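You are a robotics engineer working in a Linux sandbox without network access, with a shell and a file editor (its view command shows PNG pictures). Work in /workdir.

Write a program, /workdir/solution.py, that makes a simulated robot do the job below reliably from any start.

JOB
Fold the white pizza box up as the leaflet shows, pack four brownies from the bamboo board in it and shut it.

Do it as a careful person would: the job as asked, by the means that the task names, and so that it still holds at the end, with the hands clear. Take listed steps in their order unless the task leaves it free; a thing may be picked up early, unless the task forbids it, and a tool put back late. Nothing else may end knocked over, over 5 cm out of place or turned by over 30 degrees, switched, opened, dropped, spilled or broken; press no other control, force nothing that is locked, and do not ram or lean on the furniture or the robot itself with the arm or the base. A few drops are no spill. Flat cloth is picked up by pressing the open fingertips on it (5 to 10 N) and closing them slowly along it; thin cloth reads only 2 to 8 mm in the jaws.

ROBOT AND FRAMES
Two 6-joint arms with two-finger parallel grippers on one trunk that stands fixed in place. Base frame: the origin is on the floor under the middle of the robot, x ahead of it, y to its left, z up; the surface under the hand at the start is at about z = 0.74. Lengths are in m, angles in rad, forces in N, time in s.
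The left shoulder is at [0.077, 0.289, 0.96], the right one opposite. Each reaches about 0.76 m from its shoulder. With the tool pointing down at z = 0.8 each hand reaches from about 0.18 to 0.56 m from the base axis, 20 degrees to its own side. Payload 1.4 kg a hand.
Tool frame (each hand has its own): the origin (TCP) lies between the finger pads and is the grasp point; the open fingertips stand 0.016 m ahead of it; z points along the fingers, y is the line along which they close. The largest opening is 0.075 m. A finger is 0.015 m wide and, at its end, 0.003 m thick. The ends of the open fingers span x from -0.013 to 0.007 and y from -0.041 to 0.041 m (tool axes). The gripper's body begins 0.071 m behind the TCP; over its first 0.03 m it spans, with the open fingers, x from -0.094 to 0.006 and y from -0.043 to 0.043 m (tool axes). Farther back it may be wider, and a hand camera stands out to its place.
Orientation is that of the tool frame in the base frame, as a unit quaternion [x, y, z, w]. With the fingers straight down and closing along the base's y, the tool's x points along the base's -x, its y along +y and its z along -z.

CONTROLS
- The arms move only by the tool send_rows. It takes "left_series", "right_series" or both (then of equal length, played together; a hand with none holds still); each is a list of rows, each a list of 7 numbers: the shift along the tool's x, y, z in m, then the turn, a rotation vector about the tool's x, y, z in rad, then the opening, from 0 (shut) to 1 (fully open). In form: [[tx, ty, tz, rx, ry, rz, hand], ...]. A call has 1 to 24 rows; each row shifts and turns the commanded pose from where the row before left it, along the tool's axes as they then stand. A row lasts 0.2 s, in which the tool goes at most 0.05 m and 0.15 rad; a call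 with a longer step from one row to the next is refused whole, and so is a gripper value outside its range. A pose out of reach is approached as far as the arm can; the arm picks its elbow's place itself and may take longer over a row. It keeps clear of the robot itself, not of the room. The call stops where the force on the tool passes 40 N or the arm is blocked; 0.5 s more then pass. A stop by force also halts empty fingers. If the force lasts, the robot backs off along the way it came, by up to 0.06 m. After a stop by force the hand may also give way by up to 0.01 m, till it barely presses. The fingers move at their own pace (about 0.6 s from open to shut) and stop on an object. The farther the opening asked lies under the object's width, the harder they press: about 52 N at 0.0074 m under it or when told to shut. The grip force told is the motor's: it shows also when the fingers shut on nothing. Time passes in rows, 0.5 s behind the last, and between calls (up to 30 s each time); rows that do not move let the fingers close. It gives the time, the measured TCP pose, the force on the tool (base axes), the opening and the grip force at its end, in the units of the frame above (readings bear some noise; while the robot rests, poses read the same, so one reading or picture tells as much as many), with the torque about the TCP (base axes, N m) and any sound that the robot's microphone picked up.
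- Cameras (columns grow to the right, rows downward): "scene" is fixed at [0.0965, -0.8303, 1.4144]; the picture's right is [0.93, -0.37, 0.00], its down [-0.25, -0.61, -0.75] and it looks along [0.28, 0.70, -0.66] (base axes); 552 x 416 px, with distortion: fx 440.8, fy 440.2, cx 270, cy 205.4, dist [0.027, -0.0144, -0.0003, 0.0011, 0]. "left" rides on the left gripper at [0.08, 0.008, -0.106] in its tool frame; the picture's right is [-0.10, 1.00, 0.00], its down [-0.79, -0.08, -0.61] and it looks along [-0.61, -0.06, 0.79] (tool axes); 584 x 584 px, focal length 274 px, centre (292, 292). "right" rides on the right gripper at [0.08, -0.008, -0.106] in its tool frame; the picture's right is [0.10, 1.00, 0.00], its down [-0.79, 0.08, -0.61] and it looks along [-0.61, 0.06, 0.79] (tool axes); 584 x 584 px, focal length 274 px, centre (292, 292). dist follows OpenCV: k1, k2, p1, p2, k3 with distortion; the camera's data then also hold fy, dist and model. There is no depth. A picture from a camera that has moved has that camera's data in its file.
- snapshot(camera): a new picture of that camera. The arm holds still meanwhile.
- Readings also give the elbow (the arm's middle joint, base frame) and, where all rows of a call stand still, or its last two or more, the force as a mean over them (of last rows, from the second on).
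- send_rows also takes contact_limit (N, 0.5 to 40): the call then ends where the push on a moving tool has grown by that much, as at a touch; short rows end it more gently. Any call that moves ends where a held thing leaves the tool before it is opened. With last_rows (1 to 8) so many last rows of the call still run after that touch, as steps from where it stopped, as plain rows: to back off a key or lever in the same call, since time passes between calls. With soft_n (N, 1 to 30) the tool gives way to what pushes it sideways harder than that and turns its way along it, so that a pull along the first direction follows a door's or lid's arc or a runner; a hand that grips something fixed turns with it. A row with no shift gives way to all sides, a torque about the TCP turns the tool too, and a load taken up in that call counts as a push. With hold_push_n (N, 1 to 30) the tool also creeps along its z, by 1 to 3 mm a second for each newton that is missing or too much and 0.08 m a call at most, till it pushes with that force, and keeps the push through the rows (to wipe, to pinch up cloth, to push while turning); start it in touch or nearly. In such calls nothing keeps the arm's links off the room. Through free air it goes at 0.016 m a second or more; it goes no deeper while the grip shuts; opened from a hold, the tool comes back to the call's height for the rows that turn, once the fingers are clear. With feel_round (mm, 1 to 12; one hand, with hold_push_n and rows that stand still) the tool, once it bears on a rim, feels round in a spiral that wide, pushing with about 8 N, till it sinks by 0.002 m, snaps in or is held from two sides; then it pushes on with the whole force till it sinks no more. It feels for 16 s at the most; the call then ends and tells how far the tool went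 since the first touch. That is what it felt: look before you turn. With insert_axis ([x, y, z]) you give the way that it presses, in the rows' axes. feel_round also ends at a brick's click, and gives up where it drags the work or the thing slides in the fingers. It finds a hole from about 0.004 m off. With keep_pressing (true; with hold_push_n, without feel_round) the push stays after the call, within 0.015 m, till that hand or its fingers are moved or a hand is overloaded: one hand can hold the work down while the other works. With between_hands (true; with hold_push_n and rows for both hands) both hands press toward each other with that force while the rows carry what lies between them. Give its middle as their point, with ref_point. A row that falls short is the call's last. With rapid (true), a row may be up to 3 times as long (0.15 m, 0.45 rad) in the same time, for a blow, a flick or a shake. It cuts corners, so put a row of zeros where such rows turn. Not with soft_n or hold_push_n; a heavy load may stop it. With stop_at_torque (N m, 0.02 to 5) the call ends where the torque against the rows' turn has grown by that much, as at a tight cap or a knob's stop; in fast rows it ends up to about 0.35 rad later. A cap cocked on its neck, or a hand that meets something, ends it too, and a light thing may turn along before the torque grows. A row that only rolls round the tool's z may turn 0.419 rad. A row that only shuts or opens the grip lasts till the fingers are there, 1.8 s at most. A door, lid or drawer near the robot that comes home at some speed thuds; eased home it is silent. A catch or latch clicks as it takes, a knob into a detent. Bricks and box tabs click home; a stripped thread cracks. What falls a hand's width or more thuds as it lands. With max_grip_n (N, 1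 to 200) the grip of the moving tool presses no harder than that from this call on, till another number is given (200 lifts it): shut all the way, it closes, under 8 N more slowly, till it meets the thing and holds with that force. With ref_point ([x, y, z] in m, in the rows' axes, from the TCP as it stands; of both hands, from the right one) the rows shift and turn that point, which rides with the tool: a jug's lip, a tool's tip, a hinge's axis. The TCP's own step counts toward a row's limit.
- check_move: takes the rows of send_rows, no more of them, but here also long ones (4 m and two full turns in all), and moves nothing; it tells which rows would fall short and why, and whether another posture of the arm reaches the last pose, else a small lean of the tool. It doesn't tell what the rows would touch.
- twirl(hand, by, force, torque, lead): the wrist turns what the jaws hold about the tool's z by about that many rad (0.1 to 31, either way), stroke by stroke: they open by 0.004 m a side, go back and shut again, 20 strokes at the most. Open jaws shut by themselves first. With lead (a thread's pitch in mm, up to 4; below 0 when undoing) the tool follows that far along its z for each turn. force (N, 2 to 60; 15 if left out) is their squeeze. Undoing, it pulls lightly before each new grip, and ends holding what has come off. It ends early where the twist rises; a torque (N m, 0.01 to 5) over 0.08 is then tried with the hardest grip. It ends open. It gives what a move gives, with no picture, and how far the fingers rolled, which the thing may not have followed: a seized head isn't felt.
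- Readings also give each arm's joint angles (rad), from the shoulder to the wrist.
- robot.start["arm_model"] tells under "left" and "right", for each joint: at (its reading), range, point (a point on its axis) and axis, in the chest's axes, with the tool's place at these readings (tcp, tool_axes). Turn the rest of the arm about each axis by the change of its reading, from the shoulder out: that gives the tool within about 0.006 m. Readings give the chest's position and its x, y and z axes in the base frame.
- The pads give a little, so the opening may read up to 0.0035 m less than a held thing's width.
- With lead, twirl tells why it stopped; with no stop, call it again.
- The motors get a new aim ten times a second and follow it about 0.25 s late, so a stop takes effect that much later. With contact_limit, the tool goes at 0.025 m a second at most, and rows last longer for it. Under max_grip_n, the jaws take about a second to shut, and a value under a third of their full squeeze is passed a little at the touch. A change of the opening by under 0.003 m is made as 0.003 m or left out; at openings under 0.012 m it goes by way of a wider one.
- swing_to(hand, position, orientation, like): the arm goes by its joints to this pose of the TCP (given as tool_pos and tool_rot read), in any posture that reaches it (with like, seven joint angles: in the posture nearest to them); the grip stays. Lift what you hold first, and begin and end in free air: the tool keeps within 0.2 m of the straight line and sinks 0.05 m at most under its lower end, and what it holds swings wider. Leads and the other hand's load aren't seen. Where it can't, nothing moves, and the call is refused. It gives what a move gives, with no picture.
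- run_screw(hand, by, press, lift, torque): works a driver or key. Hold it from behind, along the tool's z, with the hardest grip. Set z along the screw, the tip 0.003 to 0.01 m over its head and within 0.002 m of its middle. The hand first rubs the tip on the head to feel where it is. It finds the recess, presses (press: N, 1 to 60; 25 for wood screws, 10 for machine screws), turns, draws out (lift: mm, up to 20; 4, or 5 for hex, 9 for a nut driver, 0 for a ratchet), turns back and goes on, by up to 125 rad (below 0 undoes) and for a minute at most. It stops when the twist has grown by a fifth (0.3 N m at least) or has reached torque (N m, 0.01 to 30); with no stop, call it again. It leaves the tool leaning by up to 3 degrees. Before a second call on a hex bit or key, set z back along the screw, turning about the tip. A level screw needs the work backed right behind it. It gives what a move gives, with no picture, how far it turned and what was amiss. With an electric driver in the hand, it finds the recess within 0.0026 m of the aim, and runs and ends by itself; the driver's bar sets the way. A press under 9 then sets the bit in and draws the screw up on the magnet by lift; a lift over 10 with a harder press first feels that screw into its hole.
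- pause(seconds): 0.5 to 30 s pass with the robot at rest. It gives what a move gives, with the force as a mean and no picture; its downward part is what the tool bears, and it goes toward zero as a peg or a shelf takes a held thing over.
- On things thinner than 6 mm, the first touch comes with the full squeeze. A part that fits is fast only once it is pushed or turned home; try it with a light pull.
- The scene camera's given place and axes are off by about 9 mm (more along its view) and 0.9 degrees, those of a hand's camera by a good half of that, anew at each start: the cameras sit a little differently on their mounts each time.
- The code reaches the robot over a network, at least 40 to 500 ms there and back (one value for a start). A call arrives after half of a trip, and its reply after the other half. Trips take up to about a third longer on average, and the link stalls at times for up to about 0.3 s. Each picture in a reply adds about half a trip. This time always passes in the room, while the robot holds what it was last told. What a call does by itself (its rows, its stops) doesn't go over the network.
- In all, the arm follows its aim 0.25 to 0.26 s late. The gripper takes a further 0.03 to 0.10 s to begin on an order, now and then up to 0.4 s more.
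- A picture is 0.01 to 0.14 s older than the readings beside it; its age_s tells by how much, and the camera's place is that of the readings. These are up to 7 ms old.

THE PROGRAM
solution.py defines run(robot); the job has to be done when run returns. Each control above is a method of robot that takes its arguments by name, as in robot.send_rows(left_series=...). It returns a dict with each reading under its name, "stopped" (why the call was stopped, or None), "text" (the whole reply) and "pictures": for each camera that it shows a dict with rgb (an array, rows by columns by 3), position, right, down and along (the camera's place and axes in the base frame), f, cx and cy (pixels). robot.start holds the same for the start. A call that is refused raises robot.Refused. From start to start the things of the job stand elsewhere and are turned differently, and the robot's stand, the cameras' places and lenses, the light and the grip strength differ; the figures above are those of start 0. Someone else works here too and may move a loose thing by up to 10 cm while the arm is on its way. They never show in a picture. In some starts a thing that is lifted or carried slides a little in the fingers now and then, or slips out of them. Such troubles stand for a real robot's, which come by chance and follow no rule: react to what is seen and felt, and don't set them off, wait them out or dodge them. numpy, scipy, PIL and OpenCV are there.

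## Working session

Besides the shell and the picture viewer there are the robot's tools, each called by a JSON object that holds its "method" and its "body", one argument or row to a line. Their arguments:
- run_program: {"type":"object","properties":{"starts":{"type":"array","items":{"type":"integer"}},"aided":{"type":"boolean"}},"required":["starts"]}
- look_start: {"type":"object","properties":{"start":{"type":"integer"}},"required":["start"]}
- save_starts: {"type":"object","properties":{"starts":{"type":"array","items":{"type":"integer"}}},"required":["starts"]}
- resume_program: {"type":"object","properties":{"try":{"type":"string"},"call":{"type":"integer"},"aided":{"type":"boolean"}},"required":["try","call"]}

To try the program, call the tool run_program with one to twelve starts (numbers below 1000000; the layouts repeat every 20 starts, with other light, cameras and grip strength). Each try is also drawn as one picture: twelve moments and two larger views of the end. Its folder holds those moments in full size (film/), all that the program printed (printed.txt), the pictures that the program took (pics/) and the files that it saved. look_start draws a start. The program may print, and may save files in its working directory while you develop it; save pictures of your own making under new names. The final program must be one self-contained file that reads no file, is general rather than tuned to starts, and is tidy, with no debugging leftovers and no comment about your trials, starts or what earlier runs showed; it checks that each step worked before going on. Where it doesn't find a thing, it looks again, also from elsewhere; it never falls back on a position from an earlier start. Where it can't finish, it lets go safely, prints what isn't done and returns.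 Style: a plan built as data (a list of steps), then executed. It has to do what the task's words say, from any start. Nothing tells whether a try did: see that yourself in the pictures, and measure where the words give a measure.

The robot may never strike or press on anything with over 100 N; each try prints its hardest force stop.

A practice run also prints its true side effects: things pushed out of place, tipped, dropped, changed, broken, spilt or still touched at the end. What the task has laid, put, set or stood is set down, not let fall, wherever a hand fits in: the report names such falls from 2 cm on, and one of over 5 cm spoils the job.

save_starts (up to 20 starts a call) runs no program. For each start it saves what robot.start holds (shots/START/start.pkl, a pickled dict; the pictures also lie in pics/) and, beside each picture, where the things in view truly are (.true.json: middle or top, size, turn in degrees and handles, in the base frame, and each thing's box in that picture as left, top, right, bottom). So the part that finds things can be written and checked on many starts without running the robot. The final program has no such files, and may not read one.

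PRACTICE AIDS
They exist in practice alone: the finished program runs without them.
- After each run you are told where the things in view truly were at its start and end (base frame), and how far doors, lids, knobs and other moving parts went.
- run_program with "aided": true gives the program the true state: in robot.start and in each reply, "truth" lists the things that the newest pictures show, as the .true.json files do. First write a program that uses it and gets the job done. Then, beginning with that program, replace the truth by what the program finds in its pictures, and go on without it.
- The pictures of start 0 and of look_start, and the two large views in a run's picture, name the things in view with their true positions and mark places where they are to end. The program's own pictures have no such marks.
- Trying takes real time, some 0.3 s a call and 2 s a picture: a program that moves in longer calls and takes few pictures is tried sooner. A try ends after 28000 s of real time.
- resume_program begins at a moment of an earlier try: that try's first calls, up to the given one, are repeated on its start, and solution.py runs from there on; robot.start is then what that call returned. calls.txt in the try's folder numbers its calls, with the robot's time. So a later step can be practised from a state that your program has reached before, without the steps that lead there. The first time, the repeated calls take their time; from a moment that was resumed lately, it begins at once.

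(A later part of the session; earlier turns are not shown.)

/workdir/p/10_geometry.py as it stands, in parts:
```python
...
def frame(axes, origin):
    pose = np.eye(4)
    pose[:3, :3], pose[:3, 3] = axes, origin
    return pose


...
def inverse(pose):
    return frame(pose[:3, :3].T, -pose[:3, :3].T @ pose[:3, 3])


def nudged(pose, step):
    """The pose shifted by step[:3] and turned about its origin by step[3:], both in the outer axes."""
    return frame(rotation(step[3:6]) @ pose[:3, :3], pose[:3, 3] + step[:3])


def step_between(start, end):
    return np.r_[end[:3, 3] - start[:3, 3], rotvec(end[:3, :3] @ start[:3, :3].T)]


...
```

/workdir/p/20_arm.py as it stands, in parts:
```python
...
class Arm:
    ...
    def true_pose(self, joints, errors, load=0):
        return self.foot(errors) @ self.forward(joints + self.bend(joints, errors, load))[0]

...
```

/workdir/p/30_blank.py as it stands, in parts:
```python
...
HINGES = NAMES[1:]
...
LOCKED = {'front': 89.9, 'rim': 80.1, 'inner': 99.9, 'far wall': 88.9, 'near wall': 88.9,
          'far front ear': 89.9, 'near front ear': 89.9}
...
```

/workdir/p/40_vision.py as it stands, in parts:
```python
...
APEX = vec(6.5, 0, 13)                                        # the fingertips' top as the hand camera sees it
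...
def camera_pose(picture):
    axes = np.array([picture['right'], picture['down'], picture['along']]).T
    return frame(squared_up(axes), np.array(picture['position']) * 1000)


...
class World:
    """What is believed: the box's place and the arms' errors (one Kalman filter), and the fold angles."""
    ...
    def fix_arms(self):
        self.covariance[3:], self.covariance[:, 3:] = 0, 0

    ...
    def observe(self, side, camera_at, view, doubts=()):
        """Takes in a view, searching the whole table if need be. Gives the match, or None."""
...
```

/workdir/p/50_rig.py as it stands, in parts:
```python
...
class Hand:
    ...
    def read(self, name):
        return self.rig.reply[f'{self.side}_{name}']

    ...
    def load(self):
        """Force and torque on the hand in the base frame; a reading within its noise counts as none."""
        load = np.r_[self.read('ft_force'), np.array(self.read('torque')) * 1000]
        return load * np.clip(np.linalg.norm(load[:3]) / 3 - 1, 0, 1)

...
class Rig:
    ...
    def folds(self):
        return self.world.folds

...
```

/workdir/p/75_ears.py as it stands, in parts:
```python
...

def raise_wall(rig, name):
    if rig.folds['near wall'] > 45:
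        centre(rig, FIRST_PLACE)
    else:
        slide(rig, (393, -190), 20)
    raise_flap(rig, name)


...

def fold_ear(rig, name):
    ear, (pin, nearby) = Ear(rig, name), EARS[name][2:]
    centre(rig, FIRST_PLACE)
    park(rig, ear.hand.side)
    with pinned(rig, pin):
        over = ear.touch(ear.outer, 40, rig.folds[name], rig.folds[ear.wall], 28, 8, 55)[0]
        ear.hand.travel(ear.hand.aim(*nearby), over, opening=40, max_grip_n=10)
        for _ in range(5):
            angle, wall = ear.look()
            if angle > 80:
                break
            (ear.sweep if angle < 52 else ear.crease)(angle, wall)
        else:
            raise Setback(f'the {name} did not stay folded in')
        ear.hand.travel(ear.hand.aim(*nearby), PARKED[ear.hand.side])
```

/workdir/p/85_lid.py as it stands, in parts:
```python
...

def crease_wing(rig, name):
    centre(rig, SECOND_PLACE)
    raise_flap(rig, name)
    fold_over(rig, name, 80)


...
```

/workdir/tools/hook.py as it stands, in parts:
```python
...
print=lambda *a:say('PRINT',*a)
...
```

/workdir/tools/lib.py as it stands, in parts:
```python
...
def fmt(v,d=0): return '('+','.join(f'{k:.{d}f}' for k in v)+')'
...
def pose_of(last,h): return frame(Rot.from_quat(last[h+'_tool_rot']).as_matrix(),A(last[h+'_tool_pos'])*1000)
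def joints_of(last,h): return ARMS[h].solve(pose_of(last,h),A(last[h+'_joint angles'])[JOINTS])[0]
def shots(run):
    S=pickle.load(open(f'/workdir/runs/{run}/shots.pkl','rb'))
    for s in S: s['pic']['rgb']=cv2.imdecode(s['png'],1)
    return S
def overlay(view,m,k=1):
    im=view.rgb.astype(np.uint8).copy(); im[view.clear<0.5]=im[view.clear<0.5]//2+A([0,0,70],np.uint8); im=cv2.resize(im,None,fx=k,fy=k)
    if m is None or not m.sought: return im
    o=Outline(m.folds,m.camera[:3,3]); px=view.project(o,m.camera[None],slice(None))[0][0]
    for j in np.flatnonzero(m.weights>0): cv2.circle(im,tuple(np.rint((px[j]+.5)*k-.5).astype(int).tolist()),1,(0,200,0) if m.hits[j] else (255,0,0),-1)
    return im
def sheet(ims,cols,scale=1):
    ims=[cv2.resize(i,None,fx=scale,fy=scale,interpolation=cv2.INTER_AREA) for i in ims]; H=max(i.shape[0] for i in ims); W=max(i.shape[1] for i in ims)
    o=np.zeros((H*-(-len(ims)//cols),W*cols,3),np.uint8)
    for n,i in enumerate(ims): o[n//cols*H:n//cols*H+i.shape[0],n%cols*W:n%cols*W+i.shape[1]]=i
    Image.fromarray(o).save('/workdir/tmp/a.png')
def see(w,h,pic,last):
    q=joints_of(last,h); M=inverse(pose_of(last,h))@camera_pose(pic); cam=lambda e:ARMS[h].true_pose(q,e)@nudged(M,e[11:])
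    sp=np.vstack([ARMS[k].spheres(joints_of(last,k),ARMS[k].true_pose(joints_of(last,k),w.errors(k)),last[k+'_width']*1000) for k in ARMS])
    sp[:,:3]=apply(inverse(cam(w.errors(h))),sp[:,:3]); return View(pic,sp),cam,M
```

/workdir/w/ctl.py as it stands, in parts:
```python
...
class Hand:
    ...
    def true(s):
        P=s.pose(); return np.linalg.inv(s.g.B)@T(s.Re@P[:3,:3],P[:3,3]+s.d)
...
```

```bash
cd /workdir; for s in 21 29 37 45 52 58; do echo "# $s"; grep -E "^==|PRINT|^   !" runs/069_start$s/log.txt | sed -E 's/^== //; s/ @[0-9]+ / /' | cut -c1-150 | tr '\n' ';' | sed 's/fold_ear //g; s/crease_wing //g; s/raise_wall //g'; echo; done
```

```text
# 21
survey t0;near wall t60;far wall t188;near back ear t308;far back ear t390;far front ear t453;near front ear t514;curl_inner_wall t568;raise_front t738;lock_front t796;   ! heard: click, click;far wing t898;near wing t1049;crease_flap t1200;raise_lid t1275;PRINT Could not raise_lid: the lid did not come up.;pack 1 t1373;pack 2 t1402;   ! stopped in row 1 (left hand): the held thing left the tool; the commanded pose is now the measured one;pack 3 t1430;   ! stopped in row 1 (left hand): the held thing left the tool; the commanded pose is now the measured one;pack 4 t1462;   ! stopped in row 1 (left hand): the held thing left the tool; the commanded pose is now the measured one;PRINT Could not pack: stopped in row 1 (left hand): the held thing left the tool; the commanded pose is now the measured one.;   ! stopped in row 2 (left hand): the force on the tool changed by as much as was asked; the commanded pose now lies on the row's line, as far along ;shut t1557;PRINT Could not shut: the lid has not stayed shut.;PRINT Could not shut: the box was not where it was looked for.;PRINT Could not shut: the box was not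 where it was looked for.;PRINT Could not shut: the box was not where it was looked for.;end t1926;
# 29
survey t0;near wall t47;far wall t133;near back ear t231;far back ear t304;far front ear t358;near front ear t411;curl_inner_wall t456;raise_front t616;lock_front t682;   ! heard: click, click;far wing t771;near wing t852;crease_flap t974;raise_lid t1051;pack 1 t1092;   ! stopped in row 2 (left hand): the held thing left the tool; the commanded pose is now the measured one;PRINT Could not pack: stopped in row 2 (left hand): the held thing left the tool; the commanded pose is now the measured one.;   ! stopped in row 1 (left hand): the held thing left the tool; the commanded pose is now the measured one;pack 2 t1173;   ! stopped in row 2 (left hand): the held thing left the tool; the commanded pose is now the measured one;PRINT Could not pack: stopped in row 2 (left hand): the held thing left the tool; the commanded pose is now the measured one.;   ! stopped in row 1 (left hand): the held thing left the tool; the commanded pose is now the measured one;PRINT Could not pack: stopped in row 1 (left hand): the held thing left the tool; the commanded pose is now the measured one.;   ! stopped in row 2 (left hand): the force on the tool changed by as much as was asked; the commanded pose now lies on the row's line, as far along ;   ! stopped in row 1 (left hand): the held thing left the tool; the commanded pose is now the measured one;PRINT Could not pack: stopped in row 1 (left hand): the held thing left the tool; the commanded pose is now the measured one.;   ! stopped in row 3 (left hand): the force on the tool changed by as much as was asked; the commanded pose now lies on the row's line, as far along ;pack 3 t1362;   ! stopped in row 1 (left hand): the held thing left the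 tool; the commanded pose is now the measured one;pack 4 t1384;   ! stopped in row 1 (left hand): the held thing left the tool; the commanded pose is now the measured one;PRINT Could not pack: stopped in row 1 (left hand): the held thing left the tool; the commanded pose is now the measured one.;   ! stopped in row 2 (left hand): the force on the tool changed by as much as was asked; the commanded pose now lies on the row's line, as far along ;   ! stopped in row 2 (left hand): the held thing left the tool; the commanded pose is now the measured one;PRINT Could not pack: stopped in row 2 (left hand): the held thing left the tool; the commanded pose is now the measured one.;   ! stopped in row 3 (left hand): the force on the tool changed by as much as was asked; the commanded pose now lies on the row's line, as far along ;   ! stopped in row 1 (left hand): the held thing left the tool; the commanded pose is now the measured one;PRINT Could not pack: stopped in row 1 (left hand): the held thing left the tool; the commanded pose is now the measured one.;   ! stopped in row 2 (left hand): the force on the tool changed by as much as was asked; the commanded pose now lies on the row's line, as far along ;   ! stopped in row 1 (left hand): the held thing left the tool; the commanded pose is now the measured one;shut t1583;end t1693;
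# 37
survey t0;near wall t50;far wall t137;near back ear t225;far back ear t297;far front ear t353;near front ear t409;curl_inner_wall t456;raise_front t624;lock_front t673;   ! heard: click, click;far wing t765;near wing t891;crease_flap t978;raise_lid t1041;pack 1 t1084;   ! stopped in row 1 (left hand): the held thing left the tool; the commanded pose is now the measured one;pack 2 t1109;   ! stopped in row 1 (left hand): the held thing left the tool; the commanded pose is now the measured one;pack 3 t1132;   ! stopped in row 1 (left hand): the held thing left the tool; the commanded pose is now the measured one;pack 4 t1156;   ! stopped in row 1 (left hand): the held thing left the tool; the commanded pose is now the measured one;PRINT Could not pack: stopped in row 1 (left hand): the held thing left the tool; the commanded pose is now the measured one.;   ! stopped in row 2 (left hand): the force on the tool changed by as much as was asked; the commanded pose now lies on the row's line, as far along ;   ! stopped in row 1 (left hand): the held thing left the tool; the commanded pose is now the measured one;PRINT Could not pack: stopped in row 1 (left hand): the held thing left the tool; the commanded pose is now the measured one.;   ! stopped in row 2 (left hand): the force on the tool changed by as much as was asked; the commanded pose now lies on the row's line, as far along ;   ! stopped in row 1 (left hand): the held thing left the tool; the commanded pose is now the measured one;shut t1299;PRINT Could not shut: the lid did not come over.;PRINT Could not shut: the lid has not stayed shut.;PRINT Could not shut: the lid did not come over.;   ! stopped in row 21 (right hand): the force on the tool passed its limit at 47 N (the readings are from after the stop); the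 commanded pose is now ;PRINT Could not shut: stopped in row 21 (right hand): the force on the tool passed its limit at 47 N (the readings are from after the stop); the comma;end t1744;
# 45
survey t0;near wall t54;far wall t168;near back ear t276;far back ear t353;far front ear t410;near front ear t469;curl_inner_wall t520;raise_front t676;lock_front t730;   ! heard: click, click;far wing t825;near wing t955;crease_flap t1087;raise_lid t1151;pack 1 t1196;   ! stopped in row 2 (left hand): the held thing left the tool; the commanded pose is now the measured one;PRINT Could not pack: stopped in row 2 (left hand): the held thing left the tool; the commanded pose is now the measured one.;   ! stopped in row 2 (left hand): the force on the tool changed by as much as was asked; the commanded pose now lies on the row's line, as far along ;   ! stopped in row 3 (left hand): the held thing left the tool; the commanded pose is now the measured one;   ! stopped in row 1 (left hand): the held thing left the tool; the commanded pose is now the measured one;PRINT Could not pack: stopped in row 1 (left hand): the held thing left the tool; the commanded pose is now the measured one.;   ! stopped in row 2 (left hand): the force on the tool changed by as much as was asked; the commanded pose now lies on the row's line, as far along ;   ! stopped in row 1 (left hand): the held thing left the tool; the commanded pose is now the measured one;pack 2 t1348;   ! stopped in row 2 (left hand): the held thing left the tool; the commanded pose is now the measured one;PRINT Could not pack: stopped in row 2 (left hand): the held thing left the tool; the commanded pose is now the measured one.;   ! stopped in row 1 (left hand): the held thing left the tool; the commanded pose is now the measured one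;PRINT Could not pack: stopped in row 1 (left hand): the held thing left the tool; the commanded pose is now the measured one.;   ! stopped in row 2 (left hand): the force on the tool changed by as much as was asked; the commanded pose now lies on the row's line, as far along ;   ! stopped in row 2 (left hand): the held thing left the tool; the commanded pose is now the measured one;PRINT Could not pack: stopped in row 2 (left hand): the held thing left the tool; the commanded pose is now the measured one.;   ! stopped in row 2 (left hand): the force on the tool changed by as much as was asked; the commanded pose now lies on the row's line, as far along ;   ! stopped in row 1 (left hand): the held thing left the tool; the commanded pose is now the measured one;PRINT Could not pack: stopped in row 1 (left hand): the held thing left the tool; the commanded pose is now the measured one.;   ! stopped in row 2 (left hand): the force on the tool changed by as much as was asked; the commanded pose now lies on the row's line, as far along ;end t1559;
# 52
survey t0;near wall t49;far wall t158;   ! stopped in row 8 (right hand): the force on the tool passed its limit at 40 N (the readings are from after the stop); the commanded pose is now t;PRINT Could not raise_wall: stopped in row 8 (right hand): the force on the tool passed its limit at 40 N (the readings are from after the stop); the ;near back ear t256;far back ear t312;far front ear t368;near front ear t425;curl_inner_wall t471;raise_front t634;lock_front t682;   ! heard: click, click;far wing t772;near wing t876;crease_flap t978;raise_lid t1059;pack 1 t1101;   ! stopped in row 1 (left hand): the held thing left the tool; the commanded pose is now the measured one;PRINT Could not pack: stopped in row 1 (left hand): the held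 thing left the tool; the commanded pose is now the measured one.;   ! stopped in row 2 (left hand): the force on the tool changed by as much as was asked; the commanded pose now lies on the row's line, as far along ;   ! stopped in row 2 (left hand): the held thing left the tool; the commanded pose is now the measured one;PRINT Could not pack: stopped in row 2 (left hand): the held thing left the tool; the commanded pose is now the measured one.;   ! stopped in row 1 (left hand): the held thing left the tool; the commanded pose is now the measured one;   ! stopped in row 1 (left hand): the held thing left the tool; the commanded pose is now the measured one;pack 2 t1241;   ! stopped in row 1 (left hand): the held thing left the tool; the commanded pose is now the measured one;PRINT Could not pack: stopped in row 1 (left hand): the held thing left the tool; the commanded pose is now the measured one.;   ! stopped in row 2 (left hand): the force on the tool changed by as much as was asked; the commanded pose now lies on the row's line, as far along ;pack 3 t1321;pack 4 t1342;   ! stopped in row 1 (left hand): the held thing left the tool; the commanded pose is now the measured one;PRINT Could not pack: stopped in row 1 (left hand): the held thing left the tool; the commanded pose is now the measured one.;   ! stopped in row 2 (left hand): the force on the tool changed by as much as was asked; the commanded pose now lies on the row's line, as far along ;   ! stopped in row 1 (left hand): the held thing left the tool; the commanded pose is now the measured one;shut t1425;PRINT Could not shut: the lid has not stayed shut.;PRINT Could not shut: the lid did not come over.;PRINT Could not shut: the box was not where it was looked for.;PRINT Could not shut: the lid did not come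 over.;end t1938;
# 58
survey t0;near wall t53;far wall t148;near back ear t233;   ! stopped in row 1 (right hand): the held thing left the tool; the commanded pose is now the measured one;far back ear t313;far front ear t370;near front ear t429;curl_inner_wall t477;raise_front t630;lock_front t683;PRINT Could not lock_front: the tabs did not click home.;   ! right hand out of reach, approached as far as the arm can: row 5 (row 5: joint 4 at its end (1 is at the shoulder); short by 0.009 m and 0.0 rad);PRINT Could not lock_front: the box was not where it was looked for.;PRINT Could not lock_front: the box was not where it was looked for.;PRINT Could not lock_front: the box was not where it was looked for.;end t1036;
```

```bash
cd /workdir; sed -i 's/| cut -c1-140/| sed -E "s#; the commanded pose.*##; s#stopped in ##" | cut -c1-130/' lg; ./lg 069_start45 "== pack 1" | head -42; grep -n "left the tool" -m3 -B0 runs/069_start45/calls.txt | head -3
```

```text
== pack 1 @641 t1196
643 look L 114/127 s1 d(-2,-2,0) rim~80/76 in~100/103 Nw~82/90
650 pick_up L(-36,228,17) e(0,1,-24) F(-1,-1,1) w62 g0
651 grip:pick_up L(-36,228,16) e(0,0,-25) F(0,0,0) w46 g2
 ! row 2 (left hand): the held thing left the tool
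652 set_down L(-37,228,27) e(0,0,-2) F(1,0,-1) w46 g2
PRINT Could not pack: row 2 (left hand): the held thing left the tool
 ! row 2 (left hand): the force on the tool changed by as much as was asked
653 let_go L(-38,228,22) e(-2,0,-7) r(-1,0,0) F(0,0,0) w46 g2
 ! row 3 (left hand): the held thing left the tool
657 grip:let_go L(-38,228,27) e(0,0,0) F(2,-1,-1) w56 g0
658 let_go L(-41,253,108) e(-2,25,81) F(1,-1,-1) w56 g0
664 look L 167/183 s0 d(0,-1,0) rim~80/76 in~100/103 Nw~85/90 | bk=28
667 look L 112/124 s1 d(2,2,0) rim~80/76 in~100/103 Nw~86/90
674 pick_up L(-37,227,18) e(1,1,-23) F(-1,0,2) w62 g0
675 grip:pick_up L(-38,227,17) e(0,0,-24) F(-1,0,2) w45 g7
 ! row 1 (left hand): the held thing left the tool
676 set_down L(-38,227,18) e(0,0,-11) F(1,-1,-2) w43 g4
PRINT Could not pack: row 1 (left hand): the held thing left the tool
 ! row 2 (left hand): the force on the tool changed by as much as was asked
677 let_go L(-40,226,16) e(-2,0,-13) r(0,1,0) F(0,0,-2) w43 g4
680 grip:let_go L(-39,227,21) e(1,0,0) F(-1,0,0) w57 g0
681 let_go L(-40,251,103) e(0,25,82) F(-2,0,-1) w57 g0
687 look L 167/184 s0 d(-1,-2,0) rim~80/76 in~100/103 lid~11/-0 Nw~84/90 flap~59/54
690 look L 108/124 s0 d(0,3,0) rim~80/76 in~100/103 Nw~84/90 flap~58/54
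697 pick_up L(-37,228,17) e(1,1,-24) F(0,0,1) w62 g0
 ! row 1 (left hand): the held thing left the tool
699 grip:pick_up L(-37,227,17) e(0,0,-24) F(0,0,0) w44 g2
700 set_down L(-38,228,28) e(-1,1,-1) F(1,-1,-2) w44 g2
701 set_down L(29,-18,69) e(-3,3,-2) r(0,1,0) F(-3,5,-1) w44 g2
703 set_down L(31,-21,8) e(-1,0,-25) F(-2,2,1) w44 g2
704 grip:set_down L(31,-21,7) e(-1,0,-26) F(0,-1,0) w52 g0
705 set_down L(32,6,83) e(0,-1,-2) F(2,-3,0) w52 g0
708 look L 112/123 s3 d(2,-2,0) rim~80/76 in~100/103 Nw~85/90 flap~57/54
== pack 2 @709 t1348
711 look L 116/126 s1 d(0,0,0) rim~80/76 in~100/103 Nw~85/90
718 pick_up L(48,232,17) e(-1,0,-24) F(1,-1,0) w62 g0
719 grip:pick_up L(48,232,18) e(-1,0,-23) F(-2,0,2) w46 g2
 ! row 2 (left hand): the held thing left the tool
720 set_down L(48,232,28) e(-1,0,-1) F(-2,1,0) w45 g0
PRINT Could not pack: row 2 (left hand): the held thing left the tool
723 grip:let_go L(47,232,32) e(-1,0,-1) F(1,-1,-1) w57 g0
```

```bash
cd /workdir; for s in 21 29 37 45 52; do echo -n "$s: "; grep -A2 "grip:pick_up" runs/069_start$s/log.txt | sed -E 's/.*left the tool.*/!/; s/.*(grip:pick_up|set_down).* (w[0-9]+) (g[0-9]+).*/\1 \2\3/; s/grip:pick_up/|/; s/set_down //' | grep -vE "^--|PRINT" | tr '\n' ' '; echo; done; python3 - <<'E'
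import json,glob
t=json.load(open('/workdir/shots/4/pics/000_left.true.json')); print(str(t)[:600])
E
```

```text
21: | w46g2 w46g2 w46g2 | w45g3 w45g3 w45g2 | w44g5 w44g5 w44g4 | w44g8 ! w44g5 | w46g3 w46g2 w46g2 
29: | w47g2 ! w45g0 | w45g1 w45g1 w45g2 | w47g1 ! w44g0 | w46g12 ! w43g3 | w45g3 ! w45g2 | w46g3 w46g3 w46g2 | w44g4 w44g4 w44g4 | w44g5 ! w44g4 | w47g2 ! w46g4 | w45g8 ! w44g4 | w44g3 w44g4 w44g4 
37: | w44g3 w44g3 w44g3 | w45g1 w45g1 w45g1 | w44g4 w44g4 w44g3 | w44g8 ! w43g4 | w45g9 ! w43g4 | w45g2 w45g0 w45g1 
45: | w46g2 ! w46g2 | w45g7 ! w43g4 | w44g2 w44g2 w44g2 | w46g2 ! w45g0 | w44g6 ! w44g4 | w47g2 ! w45g3 | w47g2 ! w43g4 
52: | w46g2 ! w43g5 | w47g2 ! w45g0 | w45g1 w45g2 w45g2 | w45g3 ! w45g3 | w45g7 w46g3 w46g2 | w46g2 w46g3 w46g2 | w44g5 ! w44g3 | w45g3 w45g1 w45g0 
{'time_s': 0.0, 'things': [{'name': 'white pizza box', 'centre': [0.401, -0.18, 0.741], 'size': [0.173, 0.183, 0.003], 'yaw': -170.0, 'tilt': 0, 'foot_top_z': [0.74, 0.743], 'box': [0, 195, 179, 328]}, {'name': 'brownie', 'centre': [0.341, 0.088, 0.762], 'size': [0.05, 0.05, 0.02], 'yaw': -93.0, 'tilt': 0, 'foot_top_z': [0.752, 0.772], 'box': [242, 192, 290, 241]}, {'name': 'white pizza box inside', 'top': [0.401, -0.182, 0.743], 'size': [0.146, 0.146], 'yaw': -170.0}, {'name': 'brownie', 'centre': [0.427, 0.086, 0.762], 'size': [0.05, 0.05, 0.02], 'yaw': -88.0, 'tilt': 0, 'foot_top_z': [0.752
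```

```bash
cd /workdir; ./lg 069_start52 "== shut" "^ *$| R\(.*tuck|tuck_flap R" | sed -E 's/rim~80\/7[0-9] in~100\/10[0-9]//' | head -42
```

```text
== shut @813 t1425
815 look L 156/175 s0 d(0,-1,0) lid~8/-1 flap~14/54
817 look L 143/172 s1 d(1,1,0) flap~12/54
818 hold_rim L(0,87,56) e(0,0,2) F(0,0,1) w0 g43
819 hold_rim L(3,126,0) e(3,39,-53) r(14,-3,3) F(1,1,3) w0 g42
822 swing_lid R(-1,-272,67) e(-1,0,-1) F(-2,3,1) w0 g1
823 swing_lid R(0,-258,89) e(0,-1,-3) F(2,-3,-2) w0 g1
824 swing_lid R(-1,-66,156) e(-1,0,-1) F(1,-3,0) w0 g1 | bk=90 lid=9 box=(389,-134)2
825 swing_lid R(0,-66,120) e(0,0,0) F(0,0,1) w30 g0 | lid=8 box=(388,-125)2
826 swing_lid R(-1,-64,97) e(-1,1,-1) F(-1,0,1) w64 g0 | Fb=90 lid=6 box=(388,-118)2
827 swing_lid R(0,-57,84) e(0,-2,-3) r(-1,0,0) F(2,-2,0) w64 g0 | lid=7 box=(388,-111)2
828 swing_lid R(0,-56,68) e(0,-8,-8) r(-3,-1,1) F(1,-4,1) w64 g0 | bk=91 lid=10
829 tuck_flap L(-1,102,48) e(-1,10,-12) r(4,1,1) F(1,4,0) w0 g42 | Ff=91 Nf=91 Fb=102 Nb=102 lid=53 box=(388,-133)2
830 tuck_flap L(-1,124,135) e(-1,-1,0) F(1,0,-1) w0 g42 | Fb=93 Nb=93 lid=45 Fw=86 box=(388,-126)2
831 look L 122/145 s15 d(-2,15,0) rim~80/77 Fw~89/86
832 tuck_flap L(-19,90,176) e(-19,35,-14) r(-1,0,0) F(-3,4,0) w33 g0 | F=88 N=88 Fb=91 Nb=91 bk=90 flap=56
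833 tuck_flap L(-19,94,160) e(-19,39,-9) r(2,1,0) F(-2,6,1) w33 g0 | Fb=90 bk=86 lid=54 flap=77
834 tuck_flap L(-13,105,140) e(-13,35,-3) r(7,3,-1) F(-1,5,1) w33 g0 | bk=91 flap=104 box=(391,-118)0
836 tuck_flap L(-12,110,109) e(-12,40,-9) r(8,2,0) F(2,5,3) w32 g0 | Fb=89 Nb=89 bk=84 lid=69 flap=107 box=(391,-117)0
838 tuck_flap L(-13,107,82) e(-13,30,-13) r(6,3,0) F(1,6,3) w33 g0 | bk=85 lid=74 Fw=87 flap=113 box=(392,-124)1
840 tuck_flap L(-15,106,79) e(-15,32,-16) r(7,3,0) F(0,10,5) w32 g0 | lid=75 flap=116 box=(392,-125)1
842 tuck_flap L(-20,107,74) e(-20,36,-18) r(7,4,-1) F(-4,16,6) w32 g0 | flap=117 box=(392,-128)2
844 tuck_flap L(-20,107,73) e(-20,40,-16) r(8,4,0) F(-3,18,5) w32 g0 | bk=86 lid=77 flap=116 box=(392,-128)2t1
846 tuck_flap L(-19,105,65) e(-19,37,-17) r(8,4,0) F(-1,14,6) w32 g0 | lid=79 flap=115 box=(391,-129)3t1
848 tuck_flap L(-21,108,54) e(-21,39,-21) r(8,5,-1) F(-4,16,6) w32 g0 | lid=81 flap=114
 lid=82
850 tuck_flap L(-21,106,46) e(-21,37,-22) r(8,5,0) F(-2,15,5) w32 g0 | lid=84 Nw=89 box=(391,-130)3t1
852 press_lid L(-17,80,58) e(-17,33,-8) r(6,4,-1) F(-4,8,1) w50 g0 | bk=87 lid=85 flap=91 box=(393,-137)3
852 press_lid R(6,-103,28) e(6,-10,-4) r(-3,-1,0) F(1,-6,4) w65 g1
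854 press_lid L(-17,81,52) e(-17,33,-4) r(6,4,-2) F(-3,8,2) w50 g0 | lid=87 flap=90
856 press_lid L(-15,79,53) e(-15,31,-1) r(6,4,-1) F(-1,6,6) w50 g0
858 press_lid L(-13,75,54) e(-13,28,2) r(5,3,-1) F(1,2,10) w50 g0
860 press_lid L(-14,77,53) e(-14,30,4) r(6,3,-2) F(-1,5,11) w49 g0
862 press_lid L(-13,74,54) e(-13,26,-3) r(5,3,-1) F(1,2,2) w50 g0
863 press_lid L(-9,65,104) e(-9,18,-8) r(3,2,0) F(0,0,0) w50 g0 | bk=85 lid=71 flap=98 box=(396,-130)1
864 press_lid R(3,-104,35) e(3,-10,3) r(0,-1,0) F(-1,-1,0) w64 g1 | bk=84 flap=96 box=(397,-136)-1
865 press_lid R(-1,-164,114) e(-1,-71,82) r(2,0,0) F(-2,1,0) w64 g0 | flap=81 box=(400,-146)-1
868 look L 130/159 s18 d(12,-30,-1) rim~80/77 lid~56/51 flap~89/67 | lid=51 flap=67 box=(400,-158)1
870 look L 138/160 s0 d(0,0,0) rim~80/77 lid~44/51 Fw~89/86 flap~72/67 | Fw=86
PRINT Could not shut: the lid has not stayed shut.
873 grip:let_go L(-2,108,136) e(0,1,-2) r(-1,0,0) F(-2,0,-1) w75 g0
874 let_go L(0,137,217) e(1,30,78) r(-1,0,0) F(2,-2,0) w75 g0 | bk=49
```

```bash
cd /workdir; ./lg 069_start37 "== shut" "^ *$|tuck_flap R" | sed -E 's/rim~80\/7[0-9] in~100\/10[0-9]//' | head -24; echo; ./lg 069_start21 "== shut" "^ *$|tuck_flap R" | sed -E 's/rim~80\/7[0-9] in~100\/10[0-9]//' | grep -E "look|PRINT|press_lid L"
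```

```text
== shut @744 t1299
746 look L 154/174 s0 d(2,-2,0)  lid~14/-0 flap~0/53
748 look L 162/189 s0 d(2,1,0)  Nw~80/84 flap~0/53
749 hold_rim L(0,88,55) e(0,1,1) F(-1,1,0) w0 g43
750 hold_rim L(4,125,2) e(4,38,-51) r(14,-3,3) F(-2,1,2) w0 g43
753 swing_lid R(-1,-269,75) e(-1,0,0) F(1,-2,-1) w0 g33
754 swing_lid R(-1,-253,96) e(-1,-1,-2) F(0,-2,0) w0 g33
755 swing_lid R(-1,-66,156) e(-1,-1,0) F(1,-1,-1) w0 g33 | lid=9 box=(378,-131)0
756 swing_lid R(0,-66,120) e(0,0,0) F(1,-1,2) w30 g0 | bk=90 lid=8 box=(378,-121)0
757 swing_lid R(0,-64,97) e(0,1,-1) F(-2,0,0) w64 g0 | lid=6 box=(378,-114)0
758 swing_lid R(0,-57,83) e(0,-2,-4) r(-1,0,0) F(-3,-2,1) w64 g0 | lid=7 box=(378,-108)0
759 swing_lid R(1,-55,69) e(1,-6,-7) r(-2,-1,1) F(-2,-4,1) w64 g0 | lid=10 box=(378,-106)0
760 tuck_flap L(-2,104,46) e(-2,12,-14) r(4,0,0) F(2,3,-1) w0 g43 | Ff=91 Nf=91 Fb=104 Nb=104 bk=91 lid=52 box=(377,-128)1
761 tuck_flap L(-1,126,135) e(-1,1,0) F(0,0,-1) w0 g42 | Ff=90 Fb=93 Nb=93 rim=75 in=104 lid=42 box=(377,-119)1
762 look L 101/160 s5 d(-1,9,0) Fb~97/93  bk~96/91 lid~37/42
PRINT Could not shut: the lid did not come over.
765 grip:let_go L(0,117,141) e(0,0,0) F(1,0,0) w12 g0
766 let_go L(-2,154,212) e(-2,37,72) F(-3,0,0) w12 g0 | F=88 N=88
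771 grip:let_go R(2,-89,53) e(0,-1,-1) F(0,-1,0) w75 g0 | Fb=91 Nb=90 bk=87 lid=37 box=(377,-112)1
772 let_go R(2,-119,131) e(-1,-31,78) F(0,-1,-1) w75 g0 | bk=63 lid=32
776 look L 145/168 s1 d(-4,18,0)  lid~72/25 Nw~78/84 flap~74/53 | Nf=90 bk=46 lid=25
779 look L 139/157 s0 d(0,0,0)  lid~60/25 Nw~81/84 flap~88/53
782 look L 108/135 s1 d(0,1,0)  lid~60/25 Nw~81/84 flap~88/53
783 hold_fron L(-31,87,17) e(-1,-1,2) F(0,0,1) w34 g0

778 look L 156/170 s1 d(5,-5,0)  lid~15/-1 flap~10/55
780 look L 150/169 s0 d(-1,3,1)  flap~12/55
793 look L 80/99 s1 d(-1,-2,-1) rim~80/75 Fw~83/88
814 press_lid L(-1,45,65) e(-1,-1,-2) r(-1,0,0) F(-2,1,1) w50 g0 | Fb=90 Nb=90 bk=87 lid=87 flap=91
816 press_lid L(-5,50,55) e(-5,3,-2) r(1,1,0) F(-4,5,2) w50 g0 | Fb=91 Nb=91 bk=88 lid=90 Nw=88 flap=90
818 press_lid L(-1,46,52) e(-1,-1,0) F(0,1,3) w50 g0 | N=89 Fb=92 Nb=92 bk=89 lid=91 flap=89
820 press_lid L(-2,46,51) e(-2,-1,-1) F(1,-2,2) w50 g0 | lid=92 flap=88
822 press_lid L(-2,47,51) e(-2,-1,-2) F(1,-1,1) w50 g0
824 press_lid L(-1,48,57) e(-1,0,-1) F(-2,3,0) w50 g0
825 press_lid L(1,48,112) e(1,1,-1) F(1,-2,0) w50 g0
830 look L 99/159 s0 d(-1,2,0)  bk~94/89 lid~47/92 Fw~79/88 flap~17/88 | F=89
PRINT Could not shut: the lid has not stayed shut.
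840 look L 113/180 s0 d(-2,-1,0) Fb~88/92  bk~7/89 lid~11/92 Fw~79/88 flap~20/88
843 look L 109/165 s1 d(4,2,1) Fb~86/92  bk~12/89 lid~4/92 Fw~79/88 flap~0/88
845 look L FAILED d(0,0,0) Fb~86/92  bk~12/89 lid~4/92 Fw~79/88 flap~0/88
PRINT Could not shut: the box was not where it was looked for.
855 look L 118/178 s0 d(-2,2,0) Fb~87/92  bk~15/89 lid~3/92 Fw~79/88 flap~0/88
858 look L 108/164 s0 d(2,-2,1) Fb~86/92  bk~16/89 lid~0/92 Fw~79/88 flap~0/88
860 look L FAILED d(0,0,0) Fb~86/92 Nb~85/92  bk~16/89 lid~0/92 Fw~79/88 flap~0/88
PRINT Could not shut: the box was not where it was looked for.
870 look L 117/180 s0 d(-4,0,-1) Fb~84/92  bk~11/89 lid~7/92 Fw~79/88 flap~4/88
873 look L 108/163 s0 d(3,0,1) Fb~84/92  bk~7/89 lid~11/92 Fw~79/88 flap~4/88
875 look L FAILED d(0,0,0) Fb~84/92 Nb~85/92  bk~7/89 lid~11/92 Fw~79/88 flap~4/88
PRINT Could not shut: the box was not where it was looked for.
```

```bash
cd /workdir; cat > tmp/t11.py <<'E'
exec(open('tools/lib.py').read())
D=pickle.load(open('runs/069_start52/data.pkl','rb')); D=[d for d in D if d[0].startswith('shut') and d[2]=='left']
for d in D[:10]: print(d[1],fmt(d[3][:3,3]),'read-cmd',fmt(step_between(d[3],d[4])*[1,1,1,57,57,57]),'q',fmt(np.degrees(d[5])),fmt(d[6]))
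E
python3 tmp/t11.py; ./lg 069_start58 "== raise_front" "^ *$|land|ease_off|travel" | head -50
```

```text
travel:lid_is_sh (386,-28,891) read-cmd (-0,-0,0,0,-0,0) q (40,32,86,41,66,-41) (2,-2,0)
travel:hold_rim (391,-15,853) read-cmd (-0,0,-0,0,-0,-0) q (26,37,102,13,46,42) (1,-0,-0)
hold_rim (393,-42,807) read-cmd (0,-0,2,-0,-0,-0) q (29,45,101,3,48,46) (-0,0,1)
hold_rim (392,-7,754) read-cmd (0,0,0,-0,-0,0) q (29,48,102,8,61,42) (1,1,3)
tuck_flap (392,-37,813) read-cmd (-2,9,-11,3,1,0) q (29,45,101,7,50,44) (1,4,-0)
tuck_flap (392,-4,888) read-cmd (-1,-1,-0,-0,0,-0) q (25,33,101,20,45,41) (1,-0,-1)
tuck_flap (366,-61,928) read-cmd (1,5,1,-1,0,-0) q (53,56,34,88,113,55) (-3,4,-0)
tuck_flap (370,-66,910) read-cmd (-3,11,1,1,1,-0) q (53,58,34,88,114,55) (-2,6,1)
tuck_flap (383,-68,897) read-cmd (-11,26,-2,5,3,-1) q (50,48,56,71,108,51) (-1,5,1)
tuck_flap (382,-68,874) read-cmd (-11,32,-8,6,2,-1) q (47,38,79,50,102,51) (2,5,3)
== raise_front @324 t630
326 look R 152/161 s1 d(-1,-1,0) Fb~84/90
332 raise_fro L(-16,160,35) e(-1,-1,3) F(-3,2,0) w74 g0 | F=48 Fb=92 box=(402,-212)-1
333 look L 259/270 s2 d(3,2,0) Fb~86/92 rim~25/1 in~56/79
334 by_rim L(-15,153,7) e(0,-1,2) F(-2,2,1) w74 g0
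335 by_rim L(-13,145,1) e(2,0,1) r(1,0,0) F(4,3,-2) w75 g2 | fr=1
336 by_rim L(-19,123,45) e(-4,-1,2) r(0,1,0) F(-4,5,0) w75 g1 | fr=55 rim=2
337 by_rim L(-15,156,50) e(0,0,-1) F(2,-1,-1) w74 g0 | fr=25
338 raise_fro L(-15,156,50) e(0,-1,-1) F(0,-1,-1) w74 g0
339 look L 251/265 s0 d(0,-1,0) Fb~85/92 fr~21/25 rim~26/2 in~59/79
340 by_face L(-15,131,7) e(0,1,1) F(-2,2,0) w75 g0
342 by_face L(-20,82,36) e(-5,-2,0) r(0,1,0) F(-3,9,2) w75 g2 | N=59 Ff=135 Nf=144 fr=109 rim=0 in=59
343 by_face L(-14,131,76) e(1,-1,0) F(-2,1,-1) w74 g0 | Ff=92 Nf=92 fr=54 in=62
344 raise_fro L(-14,141,71) e(1,-2,1) F(3,-2,-1) w74 g0
345 look L 166/178 s1 d(1,-1,0) Fb~86/92 fr~50/54 rim~20/0 in~51/62
346 raise_fro L(-16,142,120) e(-1,0,50) F(-1,-1,-1) w74 g0
350 __exit__ R(-13,-46,86) e(-12,-23,74) F(1,0,-1) w0 g33 | Fb=91 box=(403,-212)-1
== lock_front @351 t683
354 look L 92/150 s1 d(-3,6,0) F~53/48 Nf~95/92 Nb~101/97 rim~19/0 in~50/62
355 hold_near L(-81,23,8) e(1,-2,2) F(0,0,1) w50 g0
356 hold_near L(-81,16,9) e(4,-9,4) r(-1,-1,0) F(3,-5,0) w18 g1 | N=69 Nf=91 Fb=90 fr=53 box=(410,-213)-1
357 grip:hold_near L(-82,21,7) e(3,-4,2) F(-1,3,0) w2 g47 | N=90 Ff=91 box=(403,-212)0
358 drag L(-83,21,24) e(1,-3,1) F(1,-2,0) w3 g23 | N=89 box=(391,-165)0
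359 lock_fron L(-83,22,6) e(2,-3,3) F(-2,2,9) w3 g23 | box=(391,-164)0
361 look R 140/150 s1 d(1,-2,0) Nf~95/91 Nb~101/97 rim~18/0 in~48/62
362 press_bac R(72,-84,71) e(-1,6,8) r(3,0,0) F(-2,0,5) w60 g0 | Fb=95
363 press_bac R(43,-98,29) e(4,-8,-13) r(-4,1,-2) F(5,1,4) w59 g0 | F=54 N=90 Fb=90 Nb=101 box=(391,-165)0
364 press_bac R(1,-107,16) e(1,-17,-26) r(-9,0,1) F(0,0,14) w59 g0 | Nb=99 box=(389,-166)-1
365 release_n L(-76,23,7) e(1,-2,1) F(1,-2,-1) w24 g0
366 release_n L(-77,23,88) e(0,-2,0) F(0,-2,-1) w24 g0
368 look L 125/168 s2 d(1,-4,-1) F~89/54 Nf~95/91 Nb~103/99 rim~16/0 in~48/62
369 roll_inne L(-30,125,46) e(0,-1,2) F(-1,2,0) w75 g0
370 roll_inne L(-33,87,51) e(-3,-6,1) r(-1,1,0) F(-1,6,1) w75 g0 | N=65 Ff=124 Nf=122 Nb=98 fr=100 rim=1
371 roll_inne L(-34,77,48) e(-4,-16,8) r(-3,1,-1) F(1,1,0) w75 g0 | N=60 Ff=135 Nf=141 fr=107 in=61 box=(388,-166)-1
372 roll_inne L(-35,79,49) e(-5,-14,9) r(-3,1,-1) F(1,2,0) w52 g1 | F=51 N=58 Ff=131 Nf=132 fr=105 rim=0
373 roll_inne L(-36,79,46) e(-6,-14,6) r(-3,2,-1) F(-2,6,3) w46 g1 | Ff=134 Nf=138 fr=108
374 roll_inne L(-34,73,46) e(-4,-20,7) r(-4,1,0) F(-3,3,8) w43 g0 | N=54 Ff=149 Nf=153 fr=114 rim=1 in=70
375 roll_inne L(-31,61,41) e(-1,-32,19) r(-7,0,0) F(-5,0,22) w28 g0 | F=36 N=37 Ff=153 fr=127 rim=2 in=71
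376 roll_inne L(-30,56,40) e(0,-37,22) r(-8,0,0) F(-5,-2,23) w15 g0 | N=27 Ff=152 Nf=152 fr=131
377 roll_inne L(-30,53,38) e(0,-40,20) r(-8,0,0) F(-6,-2,20) w10 g17 | F=18 N=18 Nf=157 fr=135 in=75
378 grip:roll_inne L(-30,55,37) e(0,-38,19) r(-8,0,-1) F(-4,-1,19) w9 g8 | F=16 N=16 Nf=153 fr=136 rim=4 in=87
381 seat_tabs R(-3,-88,56) e(-3,-9,43) F(1,0,0) w60 g0 | N=15 Nf=152 rim=3
383 look R FAILED d(0,0,0) F~89/15 N~92/15 Ff~93/151 Nf~95/150 Nb~103/98 fr~90/136 rim~60/3 in~120/87 | F=15 Ff=151 Nf=150
386 seat_tabs R(68,74,41) e(2,-12,-12) r(-4,-1,1) F(0,1,2) w0 g1 | F=14 N=14 Ff=150
387 seat_tabs R(71,68,32) e(5,-18,-21) r(-6,-2,0) F(-4,0,2) w0 g1 | N=13 Ff=148 Nf=148 fr=137 rim=2 in=86 box=(389,-166)-1
388 seat_tabs R(79,72,29) e(13,-14,-24) r(-6,-4,0) F(1,6,16) w0 g0 | F=5 N=4 Ff=142 Nf=142 fr=140 in=78
389 seat_tabs R(78,71,28) e(12,-15,-25) r(-6,-4,0) F(0,7,18) w0 g1 | F=0 N=0 Ff=136 Nf=92 fr=142 in=75
390 seat_tabs R(78,72,28) e(12,-14,-25) r(-6,-4,0) F(0,8,19) w0 g1
391 seat_tabs L(-29,46,34) e(1,-42,20) r(-9,0,-1) F(-3,-3,20) w9 g9 | in=74
392 seat_tabs L(-30,47,31) e(0,-41,20) r(-9,1,-1) F(-5,-2,26) w9 g9 | fr=143 rim=3 in=73
```

```bash
cd /workdir; for s in 21 29 37 45 52; do echo "# $s F=$(sed '/== lock_front/q' runs/069_start$s/log.txt | grep -o ' F=[0-9]*' | tail -1) $(sed '/== lock_front/q' runs/069_start$s/log.txt | grep -o ' Fb=[0-9]*' | tail -1)"; ./lg 069_start$s "== lock_front" | grep -B1 -m3 press_bac | sed -E 's/ box=.*//; s/ w[0-9]+ g[0-9]+//; s/rim~.*//'; done; ls runs/069_start58/pics | awk -F_ '$1>345 && $1<375' | grep png | tr '\n' ' '
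```

```text
# 21 F= F=49  Fb=92
393 look R 159/162 s1 d(2,-2,0) 
394 press_bac R(76,-84,72) e(-1,6,9) r(3,0,0) F(-2,0,6) | F=50 Fb=96
395 press_bac R(41,-89,45) e(2,1,3) r(1,2,-3) F(4,0,14) | F=92 N=90 Fb=91 Nb=96
396 press_bac R(0,-85,47) e(0,5,5) r(2,1,-2) F(2,1,30) | N=91 Nb=94
# 29 F= F=50  Fb=91
407 look R 138/143 s1 d(3,0,0)
408 press_bac R(75,-84,72) e(-2,6,9) r(3,0,0) F(-2,1,5) | Fb=96
409 press_bac R(40,-90,45) e(1,0,3) r(1,2,-2) F(5,-1,14) | F=91 N=90 Fb=90 Nb=94
410 press_bac R(-2,-85,47) e(-2,5,5) r(1,3,-2) F(4,0,29) | F=92 N=92
# 37 F= F=53  Fb=91
374 look R 150/158 s1 d(-2,0,0) fr~47/51 
375 press_bac R(72,-87,70) e(-1,3,7) r(1,0,0) F(-1,1,4) | F=54 Fb=94
376 press_bac R(41,-88,46) e(1,2,3) r(1,2,-2) F(3,0,13) | F=92 N=90 Fb=90 Nb=95
377 press_bac R(0,-86,48) e(0,4,6) r(2,1,-1) F(2,1,29) | N=92 Nb=93
# 45 F= F=49  Fb=90
387 look R 139/143 s2 d(3,-2,-1) 
388 press_bac R(77,-84,71) e(-1,6,8) r(3,0,0) F(-1,0,5) | F=50 Fb=96
389 press_bac R(41,-88,46) e(1,2,3) r(2,2,-2) F(4,0,16) | F=92 N=90 Fb=89 Nb=96
390 press_bac R(-1,-84,47) e(-1,6,5) r(3,2,-2) F(1,1,31) | N=91 Nb=95
# 52 F= F=48  Fb=91
392 look R 189/195 s2 d(3,-2,0) 
393 press_bac R(78,-88,71) e(0,2,8) r(2,0,0) F(-1,0,4) | F=49 Fb=93
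394 press_bac R(41,-90,45) e(2,0,3) r(1,2,-2) F(3,0,14) | F=92 N=89 Fb=88 Nb=95
395 press_bac R(2,-89,48) e(2,1,6) r(2,1,-1) F(2,1,28) | N=90 Nb=94
346_right.png 360_right.png 373_right.png 
```

```bash
cd /workdir; cat > tools/replay.py <<'E'
exec(open('/workdir/tools/lib.py').read())
def redo(s,doubts=None,folds=None):
    w=World(); w.state=s['state'].copy(); w.fix_arms(); w.covariance[:3,:3]=s['cov']; w.folds={**s['folds'],**(folds or {})}
    h=s['cam']; q=joints_of(s['last'],h); M=inverse(pose_of(s['last'],h))@camera_pose(s['pic'])
    load=np.r_[s['last'][h+'_ft_force'],A(s['last'][h+'_torque'])*1000]; load=load*np.clip(np.linalg.norm(load[:3])/3-1,0,1)
    cam=lambda e:ARMS[h].true_pose(q,e,load)@nudged(frame(np.eye(3),APEX),e[11:])@frame(np.eye(3),-APEX)@M
    view=see(w,h,s['pic'],s['last'])[0]; m=w.observe(h,cam,view,s['doubts'] if doubts is None else doubts)
    return w,view,m
def diff(w,s,lim=3): return ' '.join(f'{k}~{w.folds[k]:.0f}/{s["ang"][k]:.0f}' for k in HINGES if abs(w.folds[k]-s['ang'][k])>lim and not (k in('rim','inner') and w.folds[k]==LOCKED[k]))
def shot(run,n): return [s for s in shots(run) if s['n']==n][0]
E
cat > tmp/t12.py <<'E'
exec(open('tools/replay.py').read())
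ims=[]
for run,n in (('069_start58',354),('069_start37',762),('069_start21',780)):
    s=shot(run,n); w,v,m=redo(s); print(m.found,m.sought,diff(w,s)); ims.append(overlay(v,m))
sheet(ims,3,0.85)
E
python3 tmp/t12.py;  ./lg 069_start52 "== raise_wall far" | grep -B5 -A2 "passed its limit at" | head -8; for s in 21 29 37 45 52; do ./lg 069_start$s "== lock_front" | grep roll_inne | sed -n 3p | cut -c1-60; done; for s in 21 29 37 45 52 58; do grep " look " runs/069_start$s/log.txt | awk -v s=$s '{split($4,a,"/"); if(a[2]>0 && a[1]/a[2]<0.72) printf "%s:%s:%s ",s,$1,$4}'; done
```

```text
90.6069398492659 149.51903298365474 rim~19/0 inner~50/62 far wall~53/48 near front ear~95/92 near back ear~101/97
96.55976486856959 151.65469719288126 back~97/91 lid~36/42 far wing~84/88 near wing~80/84
146.28219736430245 167.31702102881025 back~18/28 lid~16/-1 flap~12/55 far wing~82/88 near wing~81/85
118 raise_fla R(69,-10,53) e(-3,0,0) F(-4,-2,0) w66 g0
120 look R 211/214 s1 d(-4,-1,0)
121 raise_fla R(71,-10,18) e(-1,0,2) F(-1,-1,1) w66 g0
122 look R 114/115 s1 d(0,0,0)
126 grip:roll_edge R(69,-10,2) e(-3,0,-1) F(1,1,25) w58 g12 | F=20
 ! row 8 (right hand): the force on the tool passed its limit at 40 N (the readings are from after the stop)
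127 roll_edge R(74,-7,0) e(1,2,-3) r(1,-1,1) F(2,1,2) w39 g4 | F=64 box=(390,-204)3
PRINT Could not raise_wall: row 8 (right hand): the force on the tool passed its limit at 40 N (the readings are from after the st
403 roll_inne L(-31,92,42) e(-1,-1,2) F(1,6,3) w75 g0 | fr=9
417 roll_inne L(-30,93,40) e(0,0,0) r(1,-1,0) F(1,8,4) w75 g
384 roll_inne L(-35,91,40) e(-5,-2,0) r(0,0,-1) F(1,4,-1) w7
397 roll_inne L(-30,93,40) e(0,0,0) F(2,5,-1) w75 g0 | Fb=90
402 roll_inne L(-32,90,40) e(-2,-3,0) F(2,4,0) w75 g0 | Nb=9
21:830:99/159 21:840:113/180 21:843:109/165 21:855:118/178 21:858:108/164 21:870:117/180 21:873:108/163 37:762:101/160 37:804:62/96 37:869:84/132 37:888:101/142 45:409:30/44 52:376:129/195 52:701:96/151 52:898:90/144 52:972:91/149 58:354:92/150 58:416:129/203 58:447:124/182 58:451:135/215 58:458:94/149 
```

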